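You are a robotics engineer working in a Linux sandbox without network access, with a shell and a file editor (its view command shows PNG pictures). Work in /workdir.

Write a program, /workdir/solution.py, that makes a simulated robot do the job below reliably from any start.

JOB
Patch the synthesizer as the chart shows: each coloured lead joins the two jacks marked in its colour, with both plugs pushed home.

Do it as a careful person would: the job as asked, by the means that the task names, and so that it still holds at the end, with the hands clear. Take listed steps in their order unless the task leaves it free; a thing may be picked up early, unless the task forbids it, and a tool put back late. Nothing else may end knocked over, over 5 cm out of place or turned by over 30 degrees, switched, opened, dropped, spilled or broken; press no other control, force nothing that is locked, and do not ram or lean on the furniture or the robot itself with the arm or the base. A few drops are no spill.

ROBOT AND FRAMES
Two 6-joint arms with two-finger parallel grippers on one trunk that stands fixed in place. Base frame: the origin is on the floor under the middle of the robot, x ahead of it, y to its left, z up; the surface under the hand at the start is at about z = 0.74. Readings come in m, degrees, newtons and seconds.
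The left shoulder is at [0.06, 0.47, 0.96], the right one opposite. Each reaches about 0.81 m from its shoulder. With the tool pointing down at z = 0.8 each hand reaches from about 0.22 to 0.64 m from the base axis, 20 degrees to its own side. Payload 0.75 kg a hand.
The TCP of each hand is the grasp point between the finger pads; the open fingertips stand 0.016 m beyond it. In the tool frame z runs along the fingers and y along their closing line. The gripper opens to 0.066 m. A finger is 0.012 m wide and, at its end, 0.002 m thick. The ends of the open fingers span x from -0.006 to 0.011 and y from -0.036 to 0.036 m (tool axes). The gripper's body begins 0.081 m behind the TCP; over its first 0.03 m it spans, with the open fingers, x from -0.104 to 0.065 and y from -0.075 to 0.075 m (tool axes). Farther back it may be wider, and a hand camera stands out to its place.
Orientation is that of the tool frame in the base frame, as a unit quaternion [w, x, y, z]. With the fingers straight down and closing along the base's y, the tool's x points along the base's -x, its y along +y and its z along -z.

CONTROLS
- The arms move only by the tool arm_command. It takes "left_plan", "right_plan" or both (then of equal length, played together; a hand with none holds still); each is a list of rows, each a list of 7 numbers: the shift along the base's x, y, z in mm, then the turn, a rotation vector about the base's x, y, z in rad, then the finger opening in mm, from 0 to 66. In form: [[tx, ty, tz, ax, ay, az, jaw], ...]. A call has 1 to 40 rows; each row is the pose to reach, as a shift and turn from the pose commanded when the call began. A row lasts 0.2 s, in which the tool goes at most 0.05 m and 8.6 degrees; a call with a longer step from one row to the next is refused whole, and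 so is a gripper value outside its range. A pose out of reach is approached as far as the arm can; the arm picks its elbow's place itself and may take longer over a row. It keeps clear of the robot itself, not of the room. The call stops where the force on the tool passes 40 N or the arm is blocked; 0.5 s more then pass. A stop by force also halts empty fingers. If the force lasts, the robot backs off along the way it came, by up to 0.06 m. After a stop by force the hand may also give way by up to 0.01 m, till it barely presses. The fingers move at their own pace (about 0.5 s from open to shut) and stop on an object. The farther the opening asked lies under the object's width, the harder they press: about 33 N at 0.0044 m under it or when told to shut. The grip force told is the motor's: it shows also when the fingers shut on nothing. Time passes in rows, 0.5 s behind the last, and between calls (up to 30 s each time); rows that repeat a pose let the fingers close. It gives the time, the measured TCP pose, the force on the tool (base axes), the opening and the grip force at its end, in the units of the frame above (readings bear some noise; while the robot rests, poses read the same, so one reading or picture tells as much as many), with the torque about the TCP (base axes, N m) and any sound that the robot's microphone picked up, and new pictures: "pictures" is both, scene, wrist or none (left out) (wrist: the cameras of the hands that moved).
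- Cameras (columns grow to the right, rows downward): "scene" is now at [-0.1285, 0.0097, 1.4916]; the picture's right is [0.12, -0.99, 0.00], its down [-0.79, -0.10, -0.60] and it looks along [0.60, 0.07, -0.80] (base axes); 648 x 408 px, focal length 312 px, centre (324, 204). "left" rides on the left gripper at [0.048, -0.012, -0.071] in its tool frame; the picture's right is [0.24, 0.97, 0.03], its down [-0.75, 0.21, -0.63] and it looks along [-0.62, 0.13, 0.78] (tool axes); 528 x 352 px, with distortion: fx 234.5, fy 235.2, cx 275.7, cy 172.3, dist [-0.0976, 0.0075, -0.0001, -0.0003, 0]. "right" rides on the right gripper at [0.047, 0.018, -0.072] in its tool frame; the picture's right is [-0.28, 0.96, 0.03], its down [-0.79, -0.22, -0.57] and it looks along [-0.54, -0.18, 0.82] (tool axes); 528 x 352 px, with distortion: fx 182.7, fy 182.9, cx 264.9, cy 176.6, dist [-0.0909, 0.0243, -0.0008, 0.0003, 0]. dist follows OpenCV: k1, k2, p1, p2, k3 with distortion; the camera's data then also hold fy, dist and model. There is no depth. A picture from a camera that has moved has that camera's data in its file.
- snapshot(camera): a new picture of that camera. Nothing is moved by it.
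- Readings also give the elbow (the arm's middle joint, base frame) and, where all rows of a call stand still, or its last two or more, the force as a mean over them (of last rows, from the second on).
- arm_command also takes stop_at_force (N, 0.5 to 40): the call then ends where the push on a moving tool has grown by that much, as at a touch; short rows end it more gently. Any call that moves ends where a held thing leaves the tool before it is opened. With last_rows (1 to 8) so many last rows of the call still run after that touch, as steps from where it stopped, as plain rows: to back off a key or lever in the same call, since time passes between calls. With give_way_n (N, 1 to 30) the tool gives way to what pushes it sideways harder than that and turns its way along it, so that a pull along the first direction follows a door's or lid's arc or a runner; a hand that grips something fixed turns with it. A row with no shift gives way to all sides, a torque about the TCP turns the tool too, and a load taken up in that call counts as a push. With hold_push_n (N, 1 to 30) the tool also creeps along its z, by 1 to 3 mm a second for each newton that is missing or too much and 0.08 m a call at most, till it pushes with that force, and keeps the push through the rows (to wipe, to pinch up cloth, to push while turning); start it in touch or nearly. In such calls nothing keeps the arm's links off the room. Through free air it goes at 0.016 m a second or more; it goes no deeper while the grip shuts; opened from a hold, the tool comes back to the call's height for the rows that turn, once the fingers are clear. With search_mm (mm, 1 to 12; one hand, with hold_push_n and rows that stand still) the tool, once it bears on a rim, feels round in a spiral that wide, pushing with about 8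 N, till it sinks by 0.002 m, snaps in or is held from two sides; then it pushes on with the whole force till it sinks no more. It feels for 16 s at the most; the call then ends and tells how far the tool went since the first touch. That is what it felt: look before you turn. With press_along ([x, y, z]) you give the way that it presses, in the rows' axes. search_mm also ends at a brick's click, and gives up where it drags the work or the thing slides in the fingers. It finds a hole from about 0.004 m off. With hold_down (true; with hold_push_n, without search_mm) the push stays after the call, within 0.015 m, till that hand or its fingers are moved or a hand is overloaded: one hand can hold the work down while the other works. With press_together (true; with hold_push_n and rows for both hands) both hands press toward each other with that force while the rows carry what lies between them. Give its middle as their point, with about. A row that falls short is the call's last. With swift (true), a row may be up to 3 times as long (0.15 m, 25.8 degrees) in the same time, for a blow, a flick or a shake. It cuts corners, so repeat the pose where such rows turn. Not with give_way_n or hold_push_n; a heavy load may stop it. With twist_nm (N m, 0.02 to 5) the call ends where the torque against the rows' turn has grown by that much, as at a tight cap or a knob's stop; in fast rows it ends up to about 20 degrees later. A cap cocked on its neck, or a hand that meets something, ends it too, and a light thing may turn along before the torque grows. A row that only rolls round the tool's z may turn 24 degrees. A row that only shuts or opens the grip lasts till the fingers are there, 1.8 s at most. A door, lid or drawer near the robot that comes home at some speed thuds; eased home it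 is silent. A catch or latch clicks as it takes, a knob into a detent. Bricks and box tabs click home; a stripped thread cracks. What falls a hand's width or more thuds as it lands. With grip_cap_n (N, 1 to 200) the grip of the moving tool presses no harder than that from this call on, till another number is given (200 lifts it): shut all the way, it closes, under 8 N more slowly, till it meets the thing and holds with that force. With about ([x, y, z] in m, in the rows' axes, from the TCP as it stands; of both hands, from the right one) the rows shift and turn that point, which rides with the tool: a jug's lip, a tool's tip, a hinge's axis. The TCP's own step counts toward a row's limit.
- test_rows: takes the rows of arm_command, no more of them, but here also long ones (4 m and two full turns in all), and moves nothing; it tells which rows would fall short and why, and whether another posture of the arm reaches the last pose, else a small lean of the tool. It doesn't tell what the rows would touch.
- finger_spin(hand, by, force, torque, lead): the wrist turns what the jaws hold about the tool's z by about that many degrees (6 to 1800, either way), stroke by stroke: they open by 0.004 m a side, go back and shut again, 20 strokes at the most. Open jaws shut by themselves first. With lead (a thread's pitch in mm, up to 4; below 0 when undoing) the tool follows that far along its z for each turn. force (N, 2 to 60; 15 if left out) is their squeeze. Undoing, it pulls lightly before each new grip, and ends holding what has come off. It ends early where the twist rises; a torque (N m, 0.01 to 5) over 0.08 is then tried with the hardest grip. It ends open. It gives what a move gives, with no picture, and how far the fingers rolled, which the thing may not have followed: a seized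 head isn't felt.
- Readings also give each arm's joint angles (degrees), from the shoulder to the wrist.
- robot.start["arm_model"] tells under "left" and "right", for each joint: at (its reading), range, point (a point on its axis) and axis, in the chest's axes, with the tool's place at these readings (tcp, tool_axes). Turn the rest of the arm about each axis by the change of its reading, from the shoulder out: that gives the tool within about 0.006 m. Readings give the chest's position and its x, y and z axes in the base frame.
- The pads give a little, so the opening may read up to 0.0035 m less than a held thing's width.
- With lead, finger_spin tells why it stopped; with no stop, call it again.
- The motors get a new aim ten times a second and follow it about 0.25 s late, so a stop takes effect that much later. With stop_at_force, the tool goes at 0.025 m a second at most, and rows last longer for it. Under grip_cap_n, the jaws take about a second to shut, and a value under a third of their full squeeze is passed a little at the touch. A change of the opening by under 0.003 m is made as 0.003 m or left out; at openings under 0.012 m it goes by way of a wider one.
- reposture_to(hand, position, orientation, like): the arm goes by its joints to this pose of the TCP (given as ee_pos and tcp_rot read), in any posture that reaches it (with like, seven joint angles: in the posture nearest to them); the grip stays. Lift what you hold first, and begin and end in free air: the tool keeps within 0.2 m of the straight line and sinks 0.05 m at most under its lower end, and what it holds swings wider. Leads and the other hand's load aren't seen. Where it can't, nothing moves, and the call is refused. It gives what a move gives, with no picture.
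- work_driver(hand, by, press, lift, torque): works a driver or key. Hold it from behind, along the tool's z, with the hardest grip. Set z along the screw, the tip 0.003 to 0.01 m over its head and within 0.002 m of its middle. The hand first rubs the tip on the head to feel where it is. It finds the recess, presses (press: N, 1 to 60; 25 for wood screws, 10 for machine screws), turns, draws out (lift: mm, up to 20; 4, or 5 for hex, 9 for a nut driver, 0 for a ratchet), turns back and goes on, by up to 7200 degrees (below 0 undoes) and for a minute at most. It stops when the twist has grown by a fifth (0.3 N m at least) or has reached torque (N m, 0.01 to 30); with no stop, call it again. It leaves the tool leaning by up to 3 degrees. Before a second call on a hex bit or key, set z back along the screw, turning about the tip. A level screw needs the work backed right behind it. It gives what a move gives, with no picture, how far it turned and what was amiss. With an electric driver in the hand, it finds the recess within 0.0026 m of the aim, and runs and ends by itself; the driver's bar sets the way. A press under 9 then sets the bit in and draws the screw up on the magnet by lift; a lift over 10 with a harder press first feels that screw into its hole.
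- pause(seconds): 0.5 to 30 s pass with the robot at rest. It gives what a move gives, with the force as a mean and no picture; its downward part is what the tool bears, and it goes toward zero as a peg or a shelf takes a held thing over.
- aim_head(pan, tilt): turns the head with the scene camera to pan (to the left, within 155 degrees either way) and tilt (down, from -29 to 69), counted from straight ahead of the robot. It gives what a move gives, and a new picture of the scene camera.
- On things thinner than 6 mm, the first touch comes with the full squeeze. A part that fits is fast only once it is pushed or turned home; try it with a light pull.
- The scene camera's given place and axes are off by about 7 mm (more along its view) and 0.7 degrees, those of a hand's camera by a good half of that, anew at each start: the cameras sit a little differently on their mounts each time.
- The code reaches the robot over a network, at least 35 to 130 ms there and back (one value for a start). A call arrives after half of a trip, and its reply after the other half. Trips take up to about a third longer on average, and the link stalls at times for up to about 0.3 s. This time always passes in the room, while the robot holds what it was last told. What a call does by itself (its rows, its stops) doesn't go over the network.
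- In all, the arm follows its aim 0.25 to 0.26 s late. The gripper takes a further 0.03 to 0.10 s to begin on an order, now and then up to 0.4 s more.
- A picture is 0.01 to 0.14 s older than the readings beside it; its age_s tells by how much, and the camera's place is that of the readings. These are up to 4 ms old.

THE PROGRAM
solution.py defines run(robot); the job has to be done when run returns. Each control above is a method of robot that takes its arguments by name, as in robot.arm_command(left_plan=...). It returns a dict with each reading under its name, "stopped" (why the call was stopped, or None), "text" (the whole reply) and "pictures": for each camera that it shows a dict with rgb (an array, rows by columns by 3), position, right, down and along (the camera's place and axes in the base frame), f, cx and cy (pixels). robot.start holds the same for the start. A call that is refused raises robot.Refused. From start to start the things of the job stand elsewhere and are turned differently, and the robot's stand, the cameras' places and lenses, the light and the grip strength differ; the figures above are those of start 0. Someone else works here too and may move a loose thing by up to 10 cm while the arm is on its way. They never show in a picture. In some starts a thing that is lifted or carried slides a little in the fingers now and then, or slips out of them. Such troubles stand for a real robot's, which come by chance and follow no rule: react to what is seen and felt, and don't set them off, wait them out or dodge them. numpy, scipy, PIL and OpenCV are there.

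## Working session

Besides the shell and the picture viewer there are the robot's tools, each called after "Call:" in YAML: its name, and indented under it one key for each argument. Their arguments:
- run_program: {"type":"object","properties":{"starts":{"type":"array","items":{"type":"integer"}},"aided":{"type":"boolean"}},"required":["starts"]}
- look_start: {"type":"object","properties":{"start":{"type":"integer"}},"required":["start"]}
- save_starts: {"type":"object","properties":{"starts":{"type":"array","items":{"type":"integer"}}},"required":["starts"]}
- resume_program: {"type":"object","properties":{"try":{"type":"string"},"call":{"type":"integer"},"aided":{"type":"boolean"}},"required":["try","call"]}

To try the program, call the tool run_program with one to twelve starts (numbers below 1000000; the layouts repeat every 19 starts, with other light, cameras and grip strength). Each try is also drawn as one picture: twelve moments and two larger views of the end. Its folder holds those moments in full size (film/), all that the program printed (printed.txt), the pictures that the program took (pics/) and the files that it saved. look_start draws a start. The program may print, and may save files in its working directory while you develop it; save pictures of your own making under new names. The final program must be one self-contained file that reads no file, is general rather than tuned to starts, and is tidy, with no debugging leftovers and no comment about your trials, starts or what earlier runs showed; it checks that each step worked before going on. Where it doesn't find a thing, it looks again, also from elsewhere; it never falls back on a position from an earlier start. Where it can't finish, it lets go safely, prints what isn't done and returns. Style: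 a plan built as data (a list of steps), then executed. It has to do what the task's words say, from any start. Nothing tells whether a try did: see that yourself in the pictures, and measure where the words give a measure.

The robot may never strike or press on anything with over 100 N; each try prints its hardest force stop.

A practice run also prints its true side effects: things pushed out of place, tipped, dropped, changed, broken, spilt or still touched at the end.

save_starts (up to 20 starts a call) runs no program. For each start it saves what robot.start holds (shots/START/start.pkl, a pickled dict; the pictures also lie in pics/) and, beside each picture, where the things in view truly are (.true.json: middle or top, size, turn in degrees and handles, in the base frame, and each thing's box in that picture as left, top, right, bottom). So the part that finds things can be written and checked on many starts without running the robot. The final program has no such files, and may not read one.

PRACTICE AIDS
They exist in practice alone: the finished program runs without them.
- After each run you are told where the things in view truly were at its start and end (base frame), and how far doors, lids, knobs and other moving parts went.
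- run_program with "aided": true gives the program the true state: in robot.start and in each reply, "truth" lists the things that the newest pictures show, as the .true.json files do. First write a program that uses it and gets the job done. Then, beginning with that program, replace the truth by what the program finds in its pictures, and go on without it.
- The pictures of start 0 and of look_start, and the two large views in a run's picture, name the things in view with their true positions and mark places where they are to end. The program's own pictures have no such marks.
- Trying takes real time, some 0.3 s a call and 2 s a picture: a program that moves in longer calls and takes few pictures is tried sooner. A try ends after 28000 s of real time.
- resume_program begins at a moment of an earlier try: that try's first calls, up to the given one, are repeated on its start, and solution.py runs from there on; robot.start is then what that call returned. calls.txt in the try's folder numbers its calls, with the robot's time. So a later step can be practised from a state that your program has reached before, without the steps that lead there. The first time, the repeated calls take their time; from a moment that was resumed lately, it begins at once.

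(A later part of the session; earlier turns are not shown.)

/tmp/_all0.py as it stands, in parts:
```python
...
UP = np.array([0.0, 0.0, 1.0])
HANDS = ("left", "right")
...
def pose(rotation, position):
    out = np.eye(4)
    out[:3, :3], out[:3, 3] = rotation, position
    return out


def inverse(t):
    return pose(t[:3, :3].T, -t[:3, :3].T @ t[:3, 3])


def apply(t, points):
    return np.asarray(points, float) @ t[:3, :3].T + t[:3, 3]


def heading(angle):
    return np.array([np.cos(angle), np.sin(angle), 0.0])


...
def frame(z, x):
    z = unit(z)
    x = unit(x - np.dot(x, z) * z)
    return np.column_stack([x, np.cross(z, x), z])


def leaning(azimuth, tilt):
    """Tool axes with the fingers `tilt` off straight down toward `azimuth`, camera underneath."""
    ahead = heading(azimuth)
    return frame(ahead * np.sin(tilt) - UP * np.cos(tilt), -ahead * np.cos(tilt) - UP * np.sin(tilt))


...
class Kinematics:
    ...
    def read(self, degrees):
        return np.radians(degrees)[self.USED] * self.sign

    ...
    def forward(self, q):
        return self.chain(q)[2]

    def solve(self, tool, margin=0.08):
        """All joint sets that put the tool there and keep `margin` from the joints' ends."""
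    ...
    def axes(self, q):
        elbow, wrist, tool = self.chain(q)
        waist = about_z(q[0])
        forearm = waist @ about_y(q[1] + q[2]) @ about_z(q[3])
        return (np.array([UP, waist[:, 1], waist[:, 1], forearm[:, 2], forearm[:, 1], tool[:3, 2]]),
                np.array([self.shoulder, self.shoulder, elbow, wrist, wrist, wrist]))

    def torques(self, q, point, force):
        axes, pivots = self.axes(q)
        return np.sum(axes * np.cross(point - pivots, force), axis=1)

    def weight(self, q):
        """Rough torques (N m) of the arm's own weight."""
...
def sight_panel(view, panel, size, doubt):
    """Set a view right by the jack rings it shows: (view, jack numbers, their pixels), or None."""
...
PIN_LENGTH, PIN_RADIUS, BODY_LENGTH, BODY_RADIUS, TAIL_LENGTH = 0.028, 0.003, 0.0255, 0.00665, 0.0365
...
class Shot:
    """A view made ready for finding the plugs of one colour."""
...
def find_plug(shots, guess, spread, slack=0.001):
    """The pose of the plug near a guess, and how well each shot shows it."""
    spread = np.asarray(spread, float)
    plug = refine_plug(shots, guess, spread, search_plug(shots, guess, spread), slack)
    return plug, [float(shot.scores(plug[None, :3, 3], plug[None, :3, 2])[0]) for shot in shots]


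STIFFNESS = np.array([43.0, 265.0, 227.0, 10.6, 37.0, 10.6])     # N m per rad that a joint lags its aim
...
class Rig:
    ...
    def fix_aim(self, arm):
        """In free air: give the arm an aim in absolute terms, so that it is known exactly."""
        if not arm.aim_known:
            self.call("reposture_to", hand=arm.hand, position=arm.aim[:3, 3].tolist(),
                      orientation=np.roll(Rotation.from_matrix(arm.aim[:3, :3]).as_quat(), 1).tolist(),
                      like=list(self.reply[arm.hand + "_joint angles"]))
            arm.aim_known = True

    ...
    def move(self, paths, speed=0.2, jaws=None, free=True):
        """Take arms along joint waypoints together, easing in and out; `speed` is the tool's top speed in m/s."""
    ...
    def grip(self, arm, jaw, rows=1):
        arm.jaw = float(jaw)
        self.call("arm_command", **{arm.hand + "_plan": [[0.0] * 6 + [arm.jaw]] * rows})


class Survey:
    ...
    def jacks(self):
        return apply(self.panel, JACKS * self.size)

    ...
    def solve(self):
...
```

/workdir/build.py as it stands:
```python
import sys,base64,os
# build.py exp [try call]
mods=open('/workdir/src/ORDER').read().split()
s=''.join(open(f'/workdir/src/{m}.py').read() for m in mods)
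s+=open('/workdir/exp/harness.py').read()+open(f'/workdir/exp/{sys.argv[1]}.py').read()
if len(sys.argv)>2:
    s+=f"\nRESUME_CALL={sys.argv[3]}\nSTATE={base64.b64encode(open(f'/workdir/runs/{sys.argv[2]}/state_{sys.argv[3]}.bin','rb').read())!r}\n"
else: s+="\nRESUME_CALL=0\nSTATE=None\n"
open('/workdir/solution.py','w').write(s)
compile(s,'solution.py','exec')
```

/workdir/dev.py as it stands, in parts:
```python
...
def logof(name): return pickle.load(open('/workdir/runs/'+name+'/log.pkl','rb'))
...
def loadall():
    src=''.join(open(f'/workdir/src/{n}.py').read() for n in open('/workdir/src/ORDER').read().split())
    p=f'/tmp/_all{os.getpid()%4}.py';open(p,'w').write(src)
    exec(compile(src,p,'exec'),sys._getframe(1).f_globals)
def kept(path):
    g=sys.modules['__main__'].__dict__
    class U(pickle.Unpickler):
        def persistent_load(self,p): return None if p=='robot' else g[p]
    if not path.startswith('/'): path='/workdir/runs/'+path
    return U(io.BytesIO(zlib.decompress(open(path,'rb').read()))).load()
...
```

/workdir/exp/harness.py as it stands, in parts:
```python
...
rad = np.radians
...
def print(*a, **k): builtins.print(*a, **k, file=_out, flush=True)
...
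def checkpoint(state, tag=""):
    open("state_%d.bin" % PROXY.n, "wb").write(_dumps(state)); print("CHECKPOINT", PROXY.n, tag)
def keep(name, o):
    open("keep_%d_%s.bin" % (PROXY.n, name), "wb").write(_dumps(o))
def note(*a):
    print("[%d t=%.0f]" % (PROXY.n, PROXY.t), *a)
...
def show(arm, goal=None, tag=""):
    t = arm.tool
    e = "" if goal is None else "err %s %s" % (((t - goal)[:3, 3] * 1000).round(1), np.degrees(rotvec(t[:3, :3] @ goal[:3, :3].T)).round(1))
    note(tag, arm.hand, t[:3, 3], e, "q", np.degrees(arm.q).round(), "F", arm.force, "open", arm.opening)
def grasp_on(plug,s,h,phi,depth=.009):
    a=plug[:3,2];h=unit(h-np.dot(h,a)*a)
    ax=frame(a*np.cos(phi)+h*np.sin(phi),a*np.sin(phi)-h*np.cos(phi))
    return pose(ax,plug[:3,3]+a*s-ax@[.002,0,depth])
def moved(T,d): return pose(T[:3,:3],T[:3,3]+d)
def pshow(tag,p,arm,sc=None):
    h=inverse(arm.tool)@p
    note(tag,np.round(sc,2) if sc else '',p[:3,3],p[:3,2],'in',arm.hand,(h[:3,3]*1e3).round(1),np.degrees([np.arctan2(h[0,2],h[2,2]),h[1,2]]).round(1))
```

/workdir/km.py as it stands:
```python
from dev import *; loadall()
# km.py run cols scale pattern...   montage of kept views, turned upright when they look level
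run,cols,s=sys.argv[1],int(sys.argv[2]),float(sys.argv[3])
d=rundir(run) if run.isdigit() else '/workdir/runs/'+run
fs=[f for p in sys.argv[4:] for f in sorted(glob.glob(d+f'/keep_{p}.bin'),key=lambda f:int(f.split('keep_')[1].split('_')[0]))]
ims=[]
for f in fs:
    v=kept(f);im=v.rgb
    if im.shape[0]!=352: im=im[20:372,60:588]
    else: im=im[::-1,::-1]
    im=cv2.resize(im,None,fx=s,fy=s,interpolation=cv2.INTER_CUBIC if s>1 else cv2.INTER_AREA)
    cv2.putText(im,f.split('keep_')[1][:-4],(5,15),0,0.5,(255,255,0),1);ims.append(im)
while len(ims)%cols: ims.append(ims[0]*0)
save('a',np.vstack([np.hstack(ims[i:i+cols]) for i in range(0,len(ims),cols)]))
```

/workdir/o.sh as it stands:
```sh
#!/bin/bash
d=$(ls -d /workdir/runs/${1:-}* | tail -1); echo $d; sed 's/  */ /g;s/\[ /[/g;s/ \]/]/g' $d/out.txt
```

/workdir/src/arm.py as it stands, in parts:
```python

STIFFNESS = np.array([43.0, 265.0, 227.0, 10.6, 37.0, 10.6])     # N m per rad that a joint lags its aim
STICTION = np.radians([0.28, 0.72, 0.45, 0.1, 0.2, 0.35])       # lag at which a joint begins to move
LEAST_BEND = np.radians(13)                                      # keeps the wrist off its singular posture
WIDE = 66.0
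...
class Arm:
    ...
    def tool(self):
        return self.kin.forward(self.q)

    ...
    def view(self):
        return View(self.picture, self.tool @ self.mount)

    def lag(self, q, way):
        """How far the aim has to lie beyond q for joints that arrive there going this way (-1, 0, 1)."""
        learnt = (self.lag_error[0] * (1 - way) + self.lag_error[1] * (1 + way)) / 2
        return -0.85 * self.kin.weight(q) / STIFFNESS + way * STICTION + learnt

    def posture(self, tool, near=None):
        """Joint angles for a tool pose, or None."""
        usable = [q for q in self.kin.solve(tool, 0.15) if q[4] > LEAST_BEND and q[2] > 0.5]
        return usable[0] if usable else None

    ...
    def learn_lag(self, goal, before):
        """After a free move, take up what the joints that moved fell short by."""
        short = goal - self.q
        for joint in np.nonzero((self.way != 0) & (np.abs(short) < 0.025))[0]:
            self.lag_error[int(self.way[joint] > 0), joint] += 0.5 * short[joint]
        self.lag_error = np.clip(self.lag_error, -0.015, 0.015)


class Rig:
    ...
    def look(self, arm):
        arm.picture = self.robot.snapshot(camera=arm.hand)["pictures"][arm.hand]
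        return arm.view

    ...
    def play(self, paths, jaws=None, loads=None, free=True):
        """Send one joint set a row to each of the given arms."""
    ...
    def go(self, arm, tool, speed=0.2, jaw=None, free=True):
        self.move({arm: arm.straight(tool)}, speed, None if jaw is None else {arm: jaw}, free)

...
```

```bash
cd /workdir && cat > t.py <<'E'
from dev import *; loadall()
for s in (0,2,3):
  D=kept(glob.glob(f'/workdir/runs/012_start{s}/keep*D.bin')[0])
  for h in HANDS:
    E=[d for d in D if d['hand']==h];k=E[0]['kin']
    lag=np.degrees([d['aim']-d['q'] for d in E]);mv=np.degrees([d['q']-d['before'] for d in E]);kind=np.array([d['kind'] for d in E])
    G=np.array([-np.degrees(k.weight(d['q'])/STIFFNESS) for d in E])
    X=np.array([np.degrees(k.torques(d['q'],apply(k.forward(d['q']),[-.01,0,-.2]),UP*6.5)/STIFFNESS) for d in E])
    print(s,h,'creep',np.abs(lag[kind==1]-lag[kind==0]).mean(0).round(2))
    for j in range(6):
        m=(np.abs(mv[:,j])>.08)&(kind>0)
        A=np.c_[G[:,j],X[:,j]*(j>2),np.ones(len(E)),np.sign(mv[:,j]),np.sign(mv[:,j])*(kind>1)][m];w=np.linalg.lstsq(A,lag[m,j],rcond=None)[0]
        print('  ',j,w.round(2),'rms %.2f'%np.std(A@w-lag[m,j]),m.sum(),'Gstd %.1f'%G[:,j].std())
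E
python t.py
```

```text
0 left creep [0.02 0.02 0.05 0.08 0.06 0.04]
   0 [ 0.   -0.   -0.03  0.2   0.04] rms 0.13 78 Gstd 0.0
   1 [ 0.83 -0.   -0.    0.52 -0.02] rms 0.15 83 Gstd 0.4
   2 [ 0.72  0.    0.08  0.32 -0.03] rms 0.20 79 Gstd 0.1
   3 [ 0.16 -0.07 -0.03  0.02 -0.  ] rms 0.28 86 Gstd 1.5
   4 [ 0.32  0.76  0.04  0.13 -0.08] rms 0.18 81 Gstd 0.5
   5 [-0.35 -0.35 -0.09  0.22 -0.06] rms 0.31 82 Gstd 0.0
0 right creep [0.02 0.02 0.02 0.06 0.04 0.04]
   0 [ 0.   -0.    0.03  0.33 -0.04] rms 0.10 72 Gstd 0.0
   1 [ 0.89 -0.    0.05  0.54 -0.  ] rms 0.16 76 Gstd 0.2
   2 [ 0.02  0.   -0.35  0.39 -0.01] rms 0.20 72 Gstd 0.1
   3 [ 0.2  -0.2  -0.07  0.12 -0.05] rms 0.17 78 Gstd 1.9
   4 [ 0.34  1.76 -0.04  0.06  0.  ] rms 0.16 82 Gstd 0.3
   5 [ 2.24  2.24  0.07  0.41 -0.17] rms 0.24 81 Gstd 0.0
2 left creep [0.02 0.02 0.03 0.03 0.03 0.01]
   0 [ 0.    0.   -0.01  0.35 -0.02] rms 0.12 73 Gstd 0.0
   1 [0.83 0.   0.02 0.48 0.05] rms 0.15 83 Gstd 0.4
   2 [ 0.38 -0.   -0.17  0.33  0.01] rms 0.16 73 Gstd 0.1
   3 [ 0.17  0.17 -0.01  0.24 -0.2 ] rms 0.26 86 Gstd 1.5
   4 [ 0.38  0.93  0.01  0.06 -0.03] rms 0.17 82 Gstd 0.5
   5 [ 0.15  0.15 -0.12  0.44 -0.33] rms 0.29 79 Gstd 0.0
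2 right creep [0.02 0.02 0.02 0.03 0.03 0.03]
   0 [ 0.    0.    0.01  0.31 -0.04] rms 0.09 72 Gstd 0.0
   1 [ 0.85 -0.   -0.06  0.55  0.03] rms 0.12 76 Gstd 0.2
   2 [ 0.6   0.    0.03  0.45 -0.08] rms 0.14 76 Gstd 0.1
   3 [ 0.17 -0.41 -0.01  0.08 -0.  ] rms 0.17 85 Gstd 1.9
   4 [ 0.3  -0.43  0.03  0.09 -0.05] rms 0.14 85 Gstd 0.3
   5 [ 0.5   0.5   0.06  0.36 -0.15] rms 0.23 84 Gstd 0.0
3 left creep [0.02 0.03 0.03 0.06 0.04 0.03]
   0 [ 0.   -0.    0.04  0.38 -0.07] rms 0.15 74 Gstd 0.0
   1 [0.87 0.   0.08 0.48 0.02] rms 0.19 83 Gstd 0.4
   2 [ 0.1  -0.   -0.39  0.37 -0.09] rms 0.19 75 Gstd 0.1
   3 [ 0.2   0.09  0.    0.32 -0.3 ] rms 0.27 85 Gstd 1.5
   4 [ 0.49  0.94 -0.06  0.14 -0.13] rms 0.24 82 Gstd 0.5
   5 [-1.13 -1.13 -0.02  0.51 -0.39] rms 0.29 81 Gstd 0.0
3 right creep [0.01 0.01 0.03 0.03 0.02 0.02]
   0 [ 0.    0.    0.01  0.35 -0.04] rms 0.10 74 Gstd 0.0
   1 [ 0.81  0.   -0.01  0.53 -0.02] rms 0.13 76 Gstd 0.2
   2 [ 0.54 -0.   -0.02  0.38 -0.01] rms 0.18 77 Gstd 0.1
   3 [ 0.17 -0.31  0.    0.09  0.02] rms 0.16 83 Gstd 1.9
   4 [ 0.37  0.4  -0.08  0.12 -0.03] rms 0.16 83 Gstd 0.3
   5 [ 2.69  2.69  0.02  0.35 -0.08] rms 0.22 81 Gstd 0.0
```

```bash
cd /workdir && cat > t.py <<'E'
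from dev import *; loadall()
np.set_printoptions(precision=2,formatter={'float':'{:5.2f}'.format})
D=kept(glob.glob(f'/workdir/runs/012_start0/keep*D.bin')[0])
E=[d for d in D if d['hand']=='left'];k=E[0]['kin']
for d in E[:15]+E[85:105]:
    lag=np.degrees(d['aim']-d['q']+k.weight(d['q'])/STIFFNESS*[0,.85,.8,.18,.35,0])
    print(d['kind'],np.clip(np.degrees(d['goal']-d['before']),-9,9),'moved',np.clip(np.degrees(d['q']-d['before']),-9,9),'lag',lag,np.degrees(d['q'][3:5]).round().astype(int) if d['kind']==0 else '')
E
python t.py
```

```text
0 [ 9.00 -4.03  9.00 -9.00 -2.64  9.00] moved [ 9.00 -4.39  9.00 -9.00 -2.63  9.00] lag [ 0.61 -0.36  0.70 -0.30  0.12  0.58] [-88  71]
1 [ 9.00 -4.03  9.00 -9.00 -2.64  9.00] moved [ 9.00 -4.40  9.00 -9.00 -2.64  9.00] lag [ 0.61 -0.36  0.63 -0.18  0.12  0.58] 
2 [ 1.03  0.07 -0.50 -1.34 -0.44  0.01] moved [ 0.95 -0.02 -0.82 -3.26 -0.21  0.00] lag [ 0.36  0.09 -0.16  0.14 -0.11  0.01] 
3 [-0.15  0.07  0.07  0.73 -0.38 -0.13] moved [-0.46  0.58  0.11 -1.19 -0.44 -0.30] lag [ 0.04  0.22  0.38  0.33  0.18 -0.18] 
3 [ 0.04 -0.42 -0.23 -0.02 -0.32 -0.03] moved [-0.03 -0.83 -0.39 -1.80 -0.20  0.00] lag [ 0.07 -0.31 -0.32  0.10 -0.00 -0.03] 
0 [-9.00  9.00 -9.00  9.00  3.72 -9.00] moved [-9.00  9.00 -9.00  9.00  3.96 -9.00] lag [-0.29  0.28  0.13  0.19 -0.01 -0.48] [62 74]
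1 [-9.00  9.00 -9.00  9.00  3.72 -9.00] moved [-9.00  9.00 -9.00  9.00  3.75 -9.00] lag [-0.28  0.27  0.13  0.10  0.19 -0.48] 
2 [ 0.47 -1.69 -1.90  0.34 -0.80  0.40] moved [ 0.63 -1.79 -2.17  2.49 -0.98  0.60] lag [ 0.12 -0.62 -0.22  0.03 -0.02  0.17] 
3 [ 0.26  0.09  0.31 -0.12 -0.51 -0.04] moved [ 0.30  0.31  0.21  1.79 -0.60  0.00] lag [ 0.24  0.50  0.50  0.09 -0.11 -0.02] 
3 [ 0.23 -0.22 -0.00  0.15  0.16  0.30] moved [ 0.36 -0.49 -0.04  2.33  0.18  0.80] lag [ 0.15 -0.45 -0.01  0.05  0.18 -0.14] 
0 [ 9.00 -9.00  9.00 -9.00 -9.00  9.00] moved [ 9.00 -9.00  9.00 -9.00 -9.00  9.00] lag [ 0.26 -0.61  0.64 -0.31 -0.29  0.32] [14 33]
1 [ 9.00 -9.00  9.00 -9.00 -9.00  9.00] moved [ 9.00 -9.00  9.00 -9.00 -9.00  9.00] lag [ 0.24 -0.62  0.67 -0.21 -0.27  0.32] 
2 [-2.60  3.01 -0.19 -1.18  0.25 -0.33] moved [-2.76  3.27 -0.35 -0.79 -0.12 -1.10] lag [-0.12  0.47 -0.34 -0.19  0.18  0.42] 
3 [ 0.23  0.52 -0.52 -0.85  0.21  0.88] moved [ 0.36  0.61 -0.67 -1.01  0.01  1.40] lag [ 0.15  0.64 -0.35  0.36  0.01 -0.17] 
3 [ 0.18 -0.14  0.10 -0.06 -0.29 -0.11] moved [ 0.37 -0.21 -0.04 -0.10 -0.72  0.20] lag [ 0.09 -0.65  0.54  0.33 -0.16 -0.65] 
0 [ 9.00 -9.00  9.00  9.00 -9.00 -9.00] moved [ 9.00 -9.00  9.00  9.00 -9.00 -9.00] lag [-0.08 -0.62  0.74  0.29  0.01 -0.73] [99 44]
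1 [ 9.00 -9.00  9.00  9.00 -9.00 -9.00] moved [ 9.00 -9.00  9.00  9.00 -9.00 -9.00] lag [-0.18 -0.59  0.50 -0.33  0.10 -0.23] 
2 [ 0.59  0.17 -1.81  0.92  2.97 -2.20] moved [ 0.78  0.39 -2.04  2.28  2.96 -2.10] lag [ 0.09  0.50 -0.25 -0.01  0.51 -0.44] 
3 [-0.02 -0.23 -0.07 -0.04  0.21 -0.22] moved [ 0.08 -0.45 -0.25  1.32  0.51 -0.30] lag [-0.10 -0.50 -0.30 -0.10  0.21 -0.26] 
3 [ 0.01  0.06 -0.44  0.14  0.44  0.18] moved [-0.01 -0.04 -0.77  1.49  0.72  0.80] lag [ 0.03  0.10 -0.16  0.02  0.24 -0.26] 
0 [-9.00 -8.93 -9.00 -9.00  9.00  9.00] moved [-9.00 -9.00 -9.00 -9.00  9.00  9.00] lag [-0.08 -0.57 -0.27 -0.45  0.20  0.38] [ 5 84]
1 [-9.00 -8.93 -9.00 -9.00  9.00  9.00] moved [-9.00 -9.00 -9.00 -9.00  9.00  9.00] lag [-0.05 -0.56 -0.28 -0.43  0.19  0.38] 
2 [ 0.82  1.39 -0.06 -0.69  0.98  1.25] moved [ 0.83  1.73  0.05 -0.18  0.97  1.20] lag [ 0.27  0.38 -0.15 -0.27  0.13  0.39] 
3 [-0.45 -0.35 -0.35  0.08  0.01  0.09] moved [-0.40 -0.50 -0.67  0.40 -0.04  0.20] lag [-0.33 -0.56 -0.18  0.14 -0.01  0.23] 
3 [-0.05 -0.07  0.60  0.44  0.29 -0.27] moved [-0.06 -0.19  0.45  0.76  0.43 -0.20] lag [ 0.01 -0.61  0.56  0.17 -0.01 -0.43] 
0 [-2.05 -9.00  9.00  9.00 -9.00 -9.00] moved [-2.32 -9.00  9.00  9.00 -9.00 -9.00] lag [-0.01 -0.46  0.27 -0.83 -0.56  0.79] [111  18]
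1 [-2.05 -9.00  9.00  9.00 -9.00 -9.00] moved [-2.32 -9.00  9.00  9.00 -9.00 -9.00] lag [-0.01 -0.47  0.22 -1.13 -0.56  0.79] 
2 [-3.10 -0.26 -2.73 -0.13  1.55 -2.37] moved [-3.14 -0.49 -2.98 -0.11  1.94 -2.20] lag [-0.24 -0.49 -0.24  0.55  0.04 -0.51] 
3 [-0.00 -0.48  0.41  0.05 -0.15  0.35] moved [-0.09 -0.77  0.45  1.20  0.05  0.30] lag [ 0.08 -0.43  0.36 -0.47 -0.17  0.41] 
3 [-0.25 -0.09  0.02 -0.15 -0.29 -0.28] moved [-0.22 -0.30  0.00  1.11 -0.16 -1.30] lag [-0.31 -0.52 -0.03 -0.68 -0.10  0.68] 
0 [ 7.76  9.00 -9.00 -9.00  9.00  9.00] moved [ 7.85  9.00 -9.00 -9.00  9.00  9.00] lag [ 0.19  0.77 -0.50 -0.28  0.47  0.42] [18 63]
1 [ 7.76  9.00 -9.00 -9.00  9.00  9.00] moved [ 7.85  9.00 -9.00 -9.00  9.00  9.00] lag [ 0.19  0.76 -0.49 -0.28  0.48  0.42] 
2 [ 0.05  3.20 -1.71  1.57 -0.85 -1.38] moved [ 0.02  3.06 -1.89  2.11 -1.17 -1.10] lag [ 0.03  0.86 -0.32  0.36 -0.04 -0.63] 
3 [-0.09 -0.13 -0.39  0.22 -0.43 -0.34] moved [-0.08 -0.01 -0.82  1.21 -0.71 -0.40] lag [-0.29 -0.84 -0.06 -0.08 -0.10 -0.30] 
3 [-0.26 -0.35  0.30  0.09  0.38  0.33] moved [-0.28 -0.44  0.37  1.16  0.12  0.20] lag [-0.26 -0.63  0.34 -0.12  0.27  0.47] 
```

```bash
cd /workdir && cat > t.py <<'E'
from dev import *; loadall()
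np.set_printoptions(precision=2,formatter={'float':'{:5.2f}'.format})
def build(E):
    k=E[0]['kin'];A=[];b=[]
    for d in E:
        ax,pv=k.axes(d['q']);J=np.vstack([np.cross(ax,k.forward(d['q'])[:3,3]-pv).T*1e3,ax.T*150])
        w=np.sign(d['q']-d['before'])*(np.abs(d['q']-d['before'])>.001)
        A.append(J@np.hstack([np.diag(w)*np.pi/180,np.diag(-k.weight(d['q'])/STIFFNESS)[:,1:5]]));b.append(J@(d['aim']-d['q']))
    return np.array(A),np.array(b)
for s in (0,2,3):
  D=kept(glob.glob(f'/workdir/runs/012_start{s}/keep*D.bin')[0])
  for h in HANDS:
    E=[d for d in D if d['hand']==h and np.all(np.abs(d['q']-d['before'])[:3]>.002)]
    A,b=build(E);w=np.linalg.lstsq(A.reshape(-1,10),b.ravel(),rcond=None)[0];r=A@w-b;kind=np.array([d['kind'] for d in E])
    print(s,h[0],w,*[np.sqrt((r[kind==i,:3]**2).mean(0)) for i in (0,1,2,3)],r[:,3:].std()/150*57.3)
E
python t.py
```

```text
0 l [ 0.23  0.56  0.35  0.10  0.09  0.25  0.81  0.65  0.14  0.25] [ 0.61  0.76  1.04] [ 0.64  0.78  1.10] [ 0.45  0.63  0.87] [ 0.49  0.59  0.99] 0.15497625253479577
0 r [ 0.30  0.53  0.40  0.08  0.09  0.28  0.75  0.61  0.14  0.38] [ 0.51  0.40  0.84] [ 0.51  0.40  0.80] [ 0.85  0.85  1.37] [ 0.29  0.52  0.71] 0.1779451524865779
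2 l [ 0.34  0.52  0.38  0.10  0.07  0.27  0.78  0.66  0.14  0.30] [ 0.46  0.52  0.92] [ 0.47  0.45  0.96] [ 0.50  0.56  0.99] [ 0.62  0.67  1.05] 0.16467731828974252
2 r [ 0.30  0.57  0.43  0.05  0.06  0.28  0.89  0.59  0.13  0.32] [ 0.40  0.48  0.73] [ 0.42  0.47  0.71] [ 0.61  0.47  0.77] [ 0.68  0.46  1.27] 0.1676314025248086
3 l [ 0.33  0.51  0.37  0.10  0.04  0.22  0.76  0.65  0.15  0.34] [ 0.51  0.49  1.29] [ 0.47  0.45  1.34] [ 0.58  0.61  1.15] [ 0.73  1.01  1.05] 0.18075915383855334
3 r [ 0.34  0.52  0.41  0.09  0.08  0.34  0.76  0.68  0.13  0.40] [ 0.69  0.53  0.79] [ 0.68  0.57  0.84] [ 0.65  0.53  0.94] [ 0.55  0.67  0.94] 0.1504152401884849
```

```bash
cd /workdir && cat > t.py <<'E'
from dev import *; loadall()
np.set_printoptions(precision=2,formatter={'float':'{:5.2f}'.format})
for s in (0,2,3):
  D=kept(glob.glob(f'/workdir/runs/012_start{s}/keep*D.bin')[0])
  for h in HANDS:
    E=[d for d in D if d['hand']==h and d['kind']>0];k=E[0]['kin']
    tau=np.array([k.torques(d['q'],k.forward(d['q'])[:3,3],d['force'])+k.axes(d['q'])[0]@d['moment'] for d in E])
    w=np.array([np.sign(d['q']-d['before'])*(np.abs(d['q']-d['before'])>.003) for d in E])
    lag=np.array([d['aim']-d['q']+k.weight(d['q'])/STIFFNESS*[0,.79,.64,.14,.33,0] for d in E])
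    print(s,h[0],'fric',(tau*w).sum(0)/np.abs(w).sum(0),'K',((tau*w).sum(0)/(lag*w).sum(0)).round(),'corr',np.array([np.corrcoef(tau[:,j],lag[:,j])[0,1] for j in range(6)]))
E
python t.py
python - <<'E'
s=open('/workdir/src/arm.py').read()
s=s.replace("[43.0, 265.0, 227.0, 10.6, 37.0, 10.6]) ","[150.0, 250.0, 250.0, 57.0, 84.0, 15.0])").replace("[0.28, 0.72, 0.45, 0.1, 0.2, 0.35]","[0.31, 0.53, 0.39, 0.09, 0.07, 0.27]").replace("-0.85 * self.kin.weight","-0.74 * self.kin.weight").replace("+= 0.5 * short","+= 0.08 * short")
open('/workdir/src/arm.py','w').write(s)
E
```

```text
0 l fric [-0.20 -0.49 -1.22  0.01  0.03 -0.06] K [-52.00 -54.00 -217.00 12.00 29.00 -16.00] corr [-0.29 -0.54 -0.74 -0.18 -0.03 -0.48]
0 r fric [-0.27 -0.42 -1.42 -0.09  0.17 -0.08] K [-53.00 -45.00 -226.00 -31.00 159.00 -18.00] corr [-0.41 -0.52 -0.80 -0.27 -0.11 -0.70]
2 l fric [-0.24 -0.56 -1.36 -0.01 -0.04 -0.06] K [-42.00 -62.00 -240.00 -7.00 -44.00 -15.00] corr [-0.39 -0.57 -0.81  0.01 -0.17 -0.46]
2 r fric [-0.22 -0.37 -1.59 -0.12  0.19 -0.08] K [-45.00 -39.00 -231.00 -67.00 194.00 -17.00] corr [-0.30 -0.50 -0.87 -0.46 -0.02 -0.74]
3 l fric [-0.25 -0.54 -1.39 -0.04  0.01 -0.05] K [-44.00 -64.00 -274.00 -15.00  7.00 -11.00] corr [-0.44 -0.55 -0.79 -0.19 -0.09 -0.46]
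3 r fric [-0.29 -0.38 -1.61 -0.11  0.18 -0.09] K [-52.00 -43.00 -246.00 -50.00 108.00 -18.00] corr [-0.42 -0.53 -0.80 -0.39 -0.05 -0.73]
```

```bash
cd /workdir && python - <<'E'
s=open('/workdir/src/arm.py').read()
s=s.replace("[150.0, 250.0, 250.0, 57.0, 84.0, 15.0])","[43.0, 265.0, 227.0, 10.6, 37.0, 10.6]) ").replace("-0.74 * self.kin.weight(q) / STIFFNESS","-SAG * self.kin.weight(q) / STIFFNESS").replace("LEAST_BEND = ","SAG = np.array([0.0, 0.79, 0.64, 0.14, 0.33, 0.0])               # share of the arm's weight that makes it sag\nLEAST_BEND = ")
open('/workdir/src/arm.py','w').write(s)
E
cat > exp/e10.py <<'E'
def main(robot,state):
    rig,sv,tint,held,heldR,C=state
    L,R=rig.arms["left"],rig.arms["right"]
    for a in (L,R): a.lag_error*=0
    def shot(a,tag):
        v=rig.look(a);keep(tag+a.hand[0],v);return Shot(v,tint[a],'yellow',sv.size)
    J=sv.jacks[10]
    def over(h,az=-12): return pose(leaning(rad(az),0),J+UP*(h+PIN_LENGTH*sv.size))@inverse(held)
    def meas(tag):
        s=shot(L,tag);seen=sight_panel(s.view,sv.panel,sv.size,(.005,.002))
        C=seen[0].place@inverse(s.view.place);s.view=seen[0]
        p,sc=find_plug([s],C@L.tool@held,[.02,.02,.002,.002,.002],.0003);pshow('in',inverse(C)@p,L,sc)
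        aq=min(L.kin.solve(L.aim,-9),key=lambda q:np.abs(q-L.q).sum());lag=aq-L.reading-L.lag(L.q,0)
        tau=L.kin.torques(L.reading,L.kin.forward(L.reading)[:3,3],L.force)+L.kin.axes(L.reading)[0]@rig.reply['left_moment']
        note('tip',((apply(p,[0,0,PIN_LENGTH*sv.size])-J)*1e3).round(1),'C',((apply(C,J)-J)*1e3).round(1),'F',L.force,'lag',np.degrees(lag).round(1),'tau',tau.round(2))
        return C
    for h in (.015,.004):
        rig.go(L,inverse(C)@over(h),.04);C=meas('a')
    for h in (-.002,-.008,-.016,-.024,-.030):
        rig.go(L,inverse(C)@over(h),.02,free=False);meas('b')
    q=L.posture(inverse(C)@over(-.029))
    for F in (8,16):
        tau=L.kin.torques(q,J,-UP*F)
        rig.play({L:[q]*4},loads={L:np.outer(np.linspace(F-6,F,4)/F,tau)},free=False);meas('c')
    checkpoint((rig,sv,tint,held,heldR,C))
E
python build.py e10 011_start0 143
```

```text
(no output)
```

Call:
resume_program:
  try: "011_start0"
  call: 143

```text
start 0: the program ran to its end; ended at 181 s after 18 calls; force stops 0; side effects: patch yellow a is still touched; patch yellow b is still touched; picture: runs/013_start0/film.png
truly, at the start (base frame, m): red patch lead middle [0.455, -0.305, 0.743]; red plug middle [0.41, -0.213, 0.747], turned 5.0 degrees; red plug middle [0.47, -0.182, 0.747], turned 179.0 degrees; orange patch lead middle [0.455, 0.467, 0.743]; orange plug middle [0.398, 0.38, 0.747], turned -9.0 degrees; orange plug middle [0.447, 0.344, 0.747], turned 147.0 degrees; yellow patch lead middle [0.321, 0.441, 0.743]; yellow plug middle [0.33, 0.324, 0.747], turned -169.0 degrees; yellow plug middle [0.383, 0.348, 0.747], turned -158.0 degrees; green patch lead middle [0.613, 0.449, 0.743]; green plug middle [0.578, 0.348, 0.747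], turned 162.0 degrees; green plug middle [0.593, 0.337, 0.747], turned 15.0 degrees; teal patch lead middle [0.677, 0.425, 0.743]; teal plug middle [0.637, 0.321, 0.747], turned 75.0 degrees; teal plug middle [0.688, 0.31, 0.747], turned 171.0 degrees; blue patch lead middle [0.501, -0.273, 0.745]
truly, at the end (base frame, m): red patch lead middle [0.455, -0.305, 0.743]; red plug middle [0.41, -0.213, 0.747], turned 5.0 degrees; red plug middle [0.47, -0.182, 0.747], turned 179.0 degrees; orange patch lead middle [0.455, 0.466, 0.743]; orange plug middle [0.398, 0.38, 0.747], turned 18.0 degrees; orange plug middle [0.447, 0.344, 0.747], turned 102.0 degrees; yellow patch lead middle [0.545, 0.099, 0.867]; yellow plug middle [0.517, 0.143, 0.812], turned 159.0 degrees; yellow plug middle [0.484, 0.049, 0.908], turned -19.0 degrees; teal patch lead middle [0.677, 0.425, 0.743]; teal plug middle [0.637, 0.321, 0.747], turned 75.0 degrees; teal plug middle [0.688, 0.31, 0.747], turned 171.0 degrees; blue patch lead middle [0.501, -0.273, 0.745]; blue plug middle [0.538, -0.211, 0.747], turned 174.0 degrees; blue plug middle [0.52, -0.15, 0.747], turned 171.0 degrees; purple patch lead middle [0.657, -0.283, 0.743]
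```

```bash
cd /workdir && ./o.sh && python km.py 13 3 .7 '*'
```

```text
/workdir/runs/013_start0
[145 t=165] in [0.88] [0.5083 0.1528 0.8456] [-0.0539 0.0174 -0.9984] in left [13.4 -0.2 15.6] [55.7 -0.1]
[145 t=165] tip [-5.4 3.1 18.1] C [1. 1.3 -1.1] F [2.5 -1.4 -3.1] lag [-0.4 0.5 0.6 6.7 1. -7.4] tau [0.13 1.43 0.18 -0.01 -0.27 0.02]
[147 t=167] in [0.88] [0.509 0.1517 0.8385] [-0.0477 0.0155 -0.9987] in left [13.3 -0.1 15.9] [55.5 0.3]
[147 t=167] tip [-4.1 2. 11.4] C [1.3 1.4 -0.8] F [-0.7 0.6 3.6] lag [-0.4 2. 0.7 7. 1.4 -7.6] tau [-0.05 -1.8 -0.88 0.14 0.14 0.01]
[149 t=169] in [0.88] [0.5095 0.1517 0.8331] [-0.0364 0.0059 -0.9993] in left [13.1 -0.2 16.1] [55. -0.1]
[149 t=169] tip [-3.3 1.6 5.9] C [1.2 1.3 -0.9] F [-0.2 0. 2.9] lag [-0.4 2.1 0.5 6.1 1.4 -6.8] tau [-0.15 -1.48 -0.87 0.15 0.07 0.02]
[151 t=171] in [0.89] [0.5103 0.1504 0.8276] [-0.0208 0.0096 -0.9997] in left [13.1 -0.1 16.2] [54.4 0.3]
[151 t=171] tip [-1.8 0.8 0.4] C [1.5 1.6 -0.7] F [1.1 -1.5 3.5] lag [-0.4 2.1 0.6 5.2 1.5 -6.1] tau [-0.37 -2.07 -1.78 0.3 0.07 0.02]
[153 t=173] in [0.89] [0.5103 0.1501 0.821] [-0.027 0.0109 -0.9996] in left [13.3 -0.3 15.7] [54.7 0.2]
[153 t=173] tip [-2. 0.4 -5.9] C [1.5 1.5 -0.6] F [2. -1.2 2.7] lag [-0.5 2.2 0.7 5.5 1.8 -6.7] tau [0.07 -1.78 -1.73 0.28 0.22 0.01]
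[155 t=175] in [0.86] [0.5109 0.1498 0.817] [-0.0176 0.0057 -0.9998] in left [12.9 -0.2 16.2] [54.6 -0.]
[155 t=175] tip [-1.3 0.1 -9.9] C [1.3 1.7 -0.4] F [-5.2 2.8 9.8] lag [-0.3 2.7 0.5 5.3 1.3 -6.4] tau [-0.52 -4.3 -1. 0.21 0.58 0.11]
[157 t=177] in [0.88] [0.5111 0.1494 0.8161] [-0.0081 0.0115 -0.9999] in left [13.1 -0.2 15.8] [54.8 0.9]
[157 t=177] tip [-1. 0.1 -10.3] C [1.1 1.8 0.] F [-14.8 9.1 16.8] lag [0.2 3.2 -0.1 5.1 0.9 -5.6] tau [-0.77 -6.6 0.68 -0.09 1.22 0.12]
[159 t=179] in [0.88] [0.5112 0.1493 0.8162] [-0.0166 0.0138 -0.9998] in left [13. 0. 15.8] [54.4 1.7]
[159 t=179] tip [-1.3 0.2 -10.3] C [1. 1.9 -0.1] F [-15.3 9.5 20.6] lag [0.4 4.1 0.7 5.1 0.1 -7.] tau [-0.77 -9. -0.78 0.52 2.11 0.41]
[161 t=180] in [0.85] [0.5087 0.1497 0.8081] [-0.045 -0.0226 -0.9987] in left [12.9 -0.3 15.6] [54.1 1.]
[161 t=180] tip [-4.4 0.1 -18.4] C [1.2 2.5 -0.1] F [3.9 -3.8 18.4] lag [-0.3 4.5 2.1 2.9 -0. -5.6] tau [-0.3 -10.67 -7.97 1.55 2. 0.38]
CHECKPOINT 161 
```

View /workdir/v/a.png

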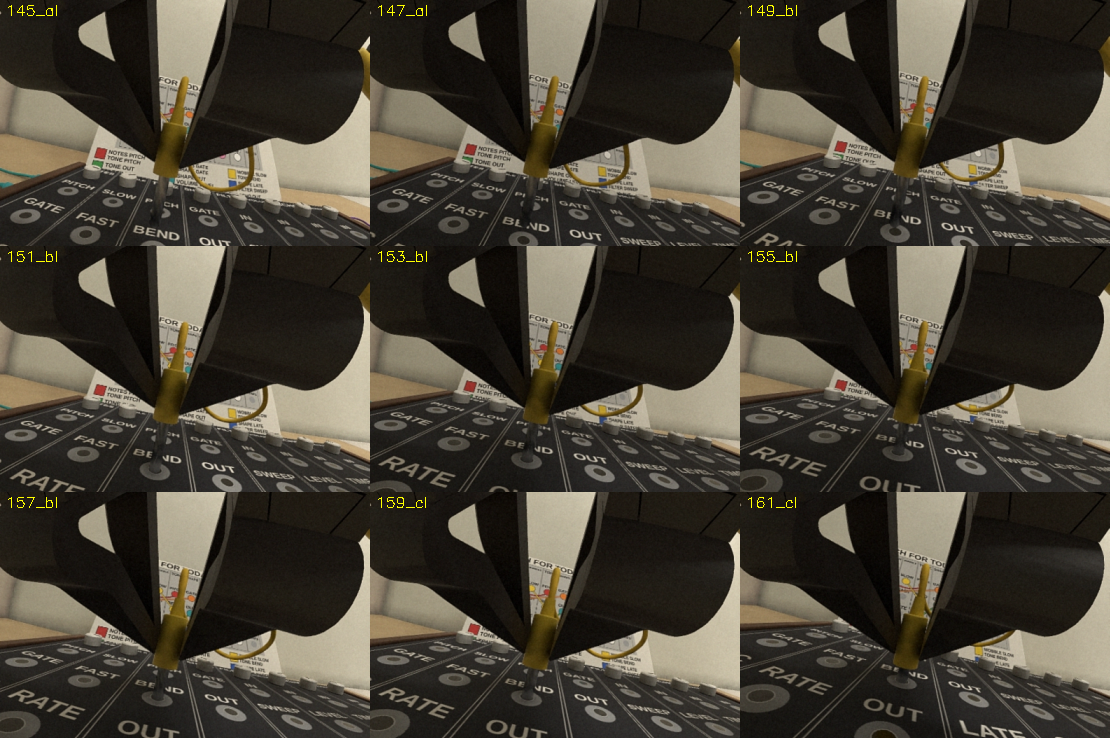

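```bash
cd /workdir && python - <<'E'
from dev import *
for n,name,kw,r in logof('011_start0'):
    if n in(133,134): print(n,name,{k:np.array(v).shape for k,v in kw.items()},r['text'][:600]); 
    if n==133: print(np.array(kw['left_plan'])[::3].round(2))
E
```

```text
133 arm_command {'left_plan': (15, 7)} time: 154.2
left_ee_pos: [0.5012, 0.1353, 0.981]
left_tcp_rot: [0.445, 0.108, 0.885, -0.08]
left_force: [-0.5, -0.1, 3.2]
left_moment: [0.09, 0.03, 0.06]
left_opening: 0.0122
left_grip_force: 32.6
left_joint angles: [45.0, 15.6, 0.0, 101.0, -61.0, 25.6, 79.1]
left_elbow: [0.1569, 0.3722, 1.233]
right_ee_pos: [0.3851, 0.077, 0.9087]
right_tcp_rot: [0.421, -0.534, 0.576, 0.453]
right_force: [-1.7, -1.7, 2.1]
right_moment: [-0.06, 0.05, -0.12]
right_opening: 0.0048
right_grip_force: 33.2
right_joint angles: [47.4, 42.0, 0.0, 86.6, 111.9, 45.0, -127.6]
right_elbow: [0.2261, -0.29, 1.143]
left join
[[  16.5    -2.48  -10.63    0.03    0.01    0.05    0.  ]
 [  69.84   -2.15  -59.76    0.03    0.02    0.21    0.  ]
 [ 117.04    3.25 -114.99    0.03    0.01    0.34    0.  ]
 [ 155.02   13.01 -177.14    0.02    0.03    0.43    0.  ]
 [ 179.6    26.04 -240.49    0.02    0.07    0.48    0.  ]]
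134 arm_command {'left_plan': (14, 7), 'right_plan': (14, 7)} time: 157.6
left_ee_pos: [0.4969, 0.1413, 0.8773]
left_tcp_rot: [0.426, 0.107, 0.896, -0.07]
left_force: [0.2, -0.6, 3.1]
left_moment: [0.04, -0.02, 0.03]
left_opening: 0.0122
left_grip_force: 33.0
left_joint angles: [44.8, 25.6, 0.0, 106.8, -89.6, 22.0, 111.0]
left_elbow: [0.1899, 0.341, 1.205]
right_ee_pos: [0.4798, 0.0255, 0.8966]
right_tcp_rot: [0.196, -0.534, 0.807, 0.157]
right_force: [-10.9, -10.5, -1.3]
right_moment: [0.07, -0.06, 0.08]
right_opening: 0.0048
right_grip_force: 33.0
right_joint angles: [45.9, 48.5, 0.0, 49.7, 14.9, 56.3, -26.5]
right_elbow: [0.244, -0.28, 1.1141]
left jo
```

```bash
cd /workdir && python - <<'E'
s=open('exp/e10.py').read()
s=s[:s.index("    for h in (.015,.004)")]+'''    for h,F in ((-.036,16),(-.036,21)):
        q=L.posture(inverse(C)@over(h))
        tau=L.kin.torques(q,J,-UP*F)
        rig.play({L:[q]*4},loads={L:np.outer(np.linspace(F-2,F,4)/F,tau)},free=False);meas('c')
    q=L.posture(inverse(C)@over(-.032))
    rig.play({L:[q]*3},loads={L:np.outer([.6,.3,0],tau)},free=False);meas('d')
    rig.grip(L,30);meas('e')
    rig.go(L,moved(L.tool,UP*.03-heading(rad(-12))*.05));rig.fix_aim(L)
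    az=heading(rad(85));phiR=rad(70)
    p=pose(frame(-UP,heading(0)),[.40,.07,.93])
    rig.move({L:[L.posture(pose(leaning(rad(-40),rad(25)),[.36,.17,1.0]))]})
    rig.move({R:[R.posture(grasp_on(p,.021,az,phiR,.011))]},.12)
    az=heading(rad(-30))
    for d in (.05,.02,0,0):
        G=grasp_on(p,-.018,az,rad(25));G=moved(G,-az*d)
        rig.go(L,G,.06);show(L,G)
        p,sc=find_plug([shot(L,'h')],p,[.04,.04,.005,.005,.005]);pshow('near',p,L,sc)
    rig.grip(L,0);show(L);show(R);shot(L,'i');shot(R,'i')
    rig.grip(R,40);rig.go(R,moved(R.tool,-heading(rad(85))*.03),.06)
    sl,sr=shot(L,'j'),shot(R,'j')
    for ss in ([sl],[sl,sr]):
        p,sc=find_plug(ss,p,[.07,.07,.005,.005,.005]);pshow('held',p,L,sc)
    checkpoint((rig,sv,tint,inverse(L.tool)@p))
'''
open('exp/e11.py','w').write(s)
E
python build.py e11 013_start0 161
```

```text
(no output)
```

Call:
resume_program:
  try: "013_start0"
  call: 161

```text
start 0: the program ran to its end; ended at 207 s after 26 calls; force stops 0; side effects: patch yellow b is still touched; patch yellow is still touched; picture: runs/014_start0/film.png
truly, at the start (base frame, m): red patch lead middle [0.455, -0.305, 0.743]; red plug middle [0.41, -0.213, 0.747], turned 5.0 degrees; red plug middle [0.47, -0.182, 0.747], turned 179.0 degrees; orange patch lead middle [0.455, 0.467, 0.743]; orange plug middle [0.398, 0.38, 0.747], turned -9.0 degrees; orange plug middle [0.447, 0.344, 0.747], turned 147.0 degrees; yellow patch lead middle [0.321, 0.441, 0.743]; yellow plug middle [0.33, 0.324, 0.747], turned -169.0 degrees; yellow plug middle [0.383, 0.348, 0.747], turned -158.0 degrees; green patch lead middle [0.613, 0.449, 0.743]; green plug middle [0.578, 0.348, 0.747], turned 162.0 degrees; green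 plug middle [0.593, 0.337, 0.747], turned 15.0 degrees; teal patch lead middle [0.677, 0.425, 0.743]; teal plug middle [0.637, 0.321, 0.747], turned 75.0 degrees; teal plug middle [0.688, 0.31, 0.747], turned 171.0 degrees; blue patch lead middle [0.501, -0.273, 0.745]
truly, at the end (base frame, m): red patch lead middle [0.455, -0.305, 0.743]; red plug middle [0.41, -0.213, 0.747], turned 5.0 degrees; red plug middle [0.47, -0.182, 0.747], turned 179.0 degrees; orange patch lead middle [0.455, 0.466, 0.743]; orange plug middle [0.398, 0.38, 0.747], turned 18.0 degrees; orange plug middle [0.447, 0.344, 0.747], turned 102.0 degrees; yellow patch lead middle [0.471, 0.086, 0.888]; yellow plug middle [0.517, 0.143, 0.809], turned 156.0 degrees; yellow plug middle [0.404, 0.059, 0.932], turned -4.0 degrees; green patch lead middle [0.613, 0.449, 0.743]; green plug middle [0.578, 0.348, 0.747], turned 162.0 degrees; green plug middle [0.593, 0.337, 0.747], turned 15.0 degrees; teal patch lead middle [0.677, 0.425, 0.743]; teal plug middle [0.637, 0.321, 0.747], turned 75.0 degrees; teal plug middle [0.688, 0.31, 0.747], turned 171.0 degrees; blue patch lead middle [0.501, -0.273, 0.745]
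```

```bash
cd /workdir && ./o.sh && python km.py 14 3 1 '*_e*' '*_h*' '*_i*' '*_j*'
```

```text
/workdir/runs/014_start0
[163 t=182] in [0.83] [0.509 0.1495 0.8059] [-0.0393 -0.0183 -0.9991] in left [12.7 -0.2 15.7] [54. 1.5]
[163 t=182] tip [-3.7 0.2 -20.4] C [1.3 2.6 0.1] F [0. 3.8 21.8] lag [-0.6 5.2 1.9 3.5 -0. -6.] tau [1.59 -11.67 -6.43 1.27 2.9 0.34]
[165 t=184] in [0.83] [0.5091 0.1494 0.8053] [-0.0435 -0.0109 -0.999] in left [12.4 0.1 15.8] [53.8 2.3]
[165 t=184] tip [-4.1 0.5 -21.] C [1. 2.8 0.1] F [3.3 -0.3 29.4] lag [-0.7 5.8 2.6 3.3 -0.6 -6.8] tau [1.09 -16.45 -10.73 1.91 3.53 0.35]
[167 t=185] in [0.87] [0.5088 0.15 0.8057] [-0.0109 0.0026 -0.9999] in left [12.4 -0.4 15.5] [53.9 0.5]
[167 t=185] tip [-3.2 0.2 -21.3] C [1.2 1.5 -0.6] F [-2. 2.4 7.3] lag [-0.4 2.5 -0. 3.8 1.6 -4.3] tau [0.39 -3.24 -1. 0.05 0.57 -0.02]
[169 t=186] in [0.89] [0.5089 0.1503 0.8054] [-0.023 0.0092 -0.9997] in left [9.5 -0.5 14.3] [54.4 0.4]
[169 t=186] tip [-3.5 0.7 -21.6] C [1.2 1.5 -0.7] F [-2.1 1.5 3.] lag [-0.4 2.1 -0.1 3.6 1.6 -4.3] tau [-0.08 -1.24 -0.04 0.07 0.25 0.07]
[173 t=198] left [0.3533 0.0974 0.9653] err [-1.7 1.4 8.3] [0.3 0.8 -0.6] q [-56. 11. 98. 13. 50. -32.] F [-3.5 7.2 -1.1] open 0.0304
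[174 t=198] near [0.92] [0.3975 0.0681 0.9323] [-0.0973 -0.1244 -0.9874] in left [-34.9 -2.6 51.7] [25.3 -8.8]
[175 t=199] left [0.3803 0.0839 0.9671] err [-0.8 1.4 8.] [0.4 1.1 -0.1] q [-50. 14. 92. -0. 49. -22.] F [-5.4 5.3 -1.2] open 0.0304
[176 t=199] near [0.92] [0.4006 0.0667 0.9303] [-0.0977 -0.1282 -0.9869] in left [-9.9 1.2 44.2] [23.8 -0.]
[177 t=201] left [0.4003 0.0712 0.9651] err [-1.2 0. 8.1] [0.5 1.1 -0.5] q [-49. 19. 87. -1. 51. -20.] F [-5.1 6.5 -0.2] open 0.0304
[178 t=201] near [0.9] [0.402 0.0655 0.9301] [-0.0908 -0.1392 -0.9861] in left [9.6 1.7 34.2] [23.1 -0.3]
[179 t=202] left [0.4016 0.0695 0.9645] err [-1.1 -0.8 7.8] [0.5 1. -0.7] q [-49. 19. 87. -1. 49. -20.] F [3.6 -3.7 3.] open 0.0304
[180 t=202] near [0.9] [0.4024 0.0654 0.9302] [-0.0577 -0.144 -0.9879] in left [11. 2.6 32.6] [22. 0.8]
[181 t=204] left [0.4013 0.0702 0.9625] q [-49. 19. 87. -1. 49. -20.] F [0.9 2. 0.3] open 0.0125
[181 t=204] right [0.4006 0.0566 0.9127] q [46. 37. 89. 106. 38. -124.] F [5.7 6.4 -5.3] open 0.0048
[187 t=207] held [0.89] [0.4004 0.065 0.9282] [-0.1079 -0.1072 -0.9884] in left [10.9 0.7 32.7] [25.3 1.]
[187 t=207] held [0.89 0.2] [0.4001 0.0651 0.929] [-0.0414 -0.1348 -0.99] in left [10.8 0.6 31.8] [21.2 1.6]
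CHECKPOINT 187 
```

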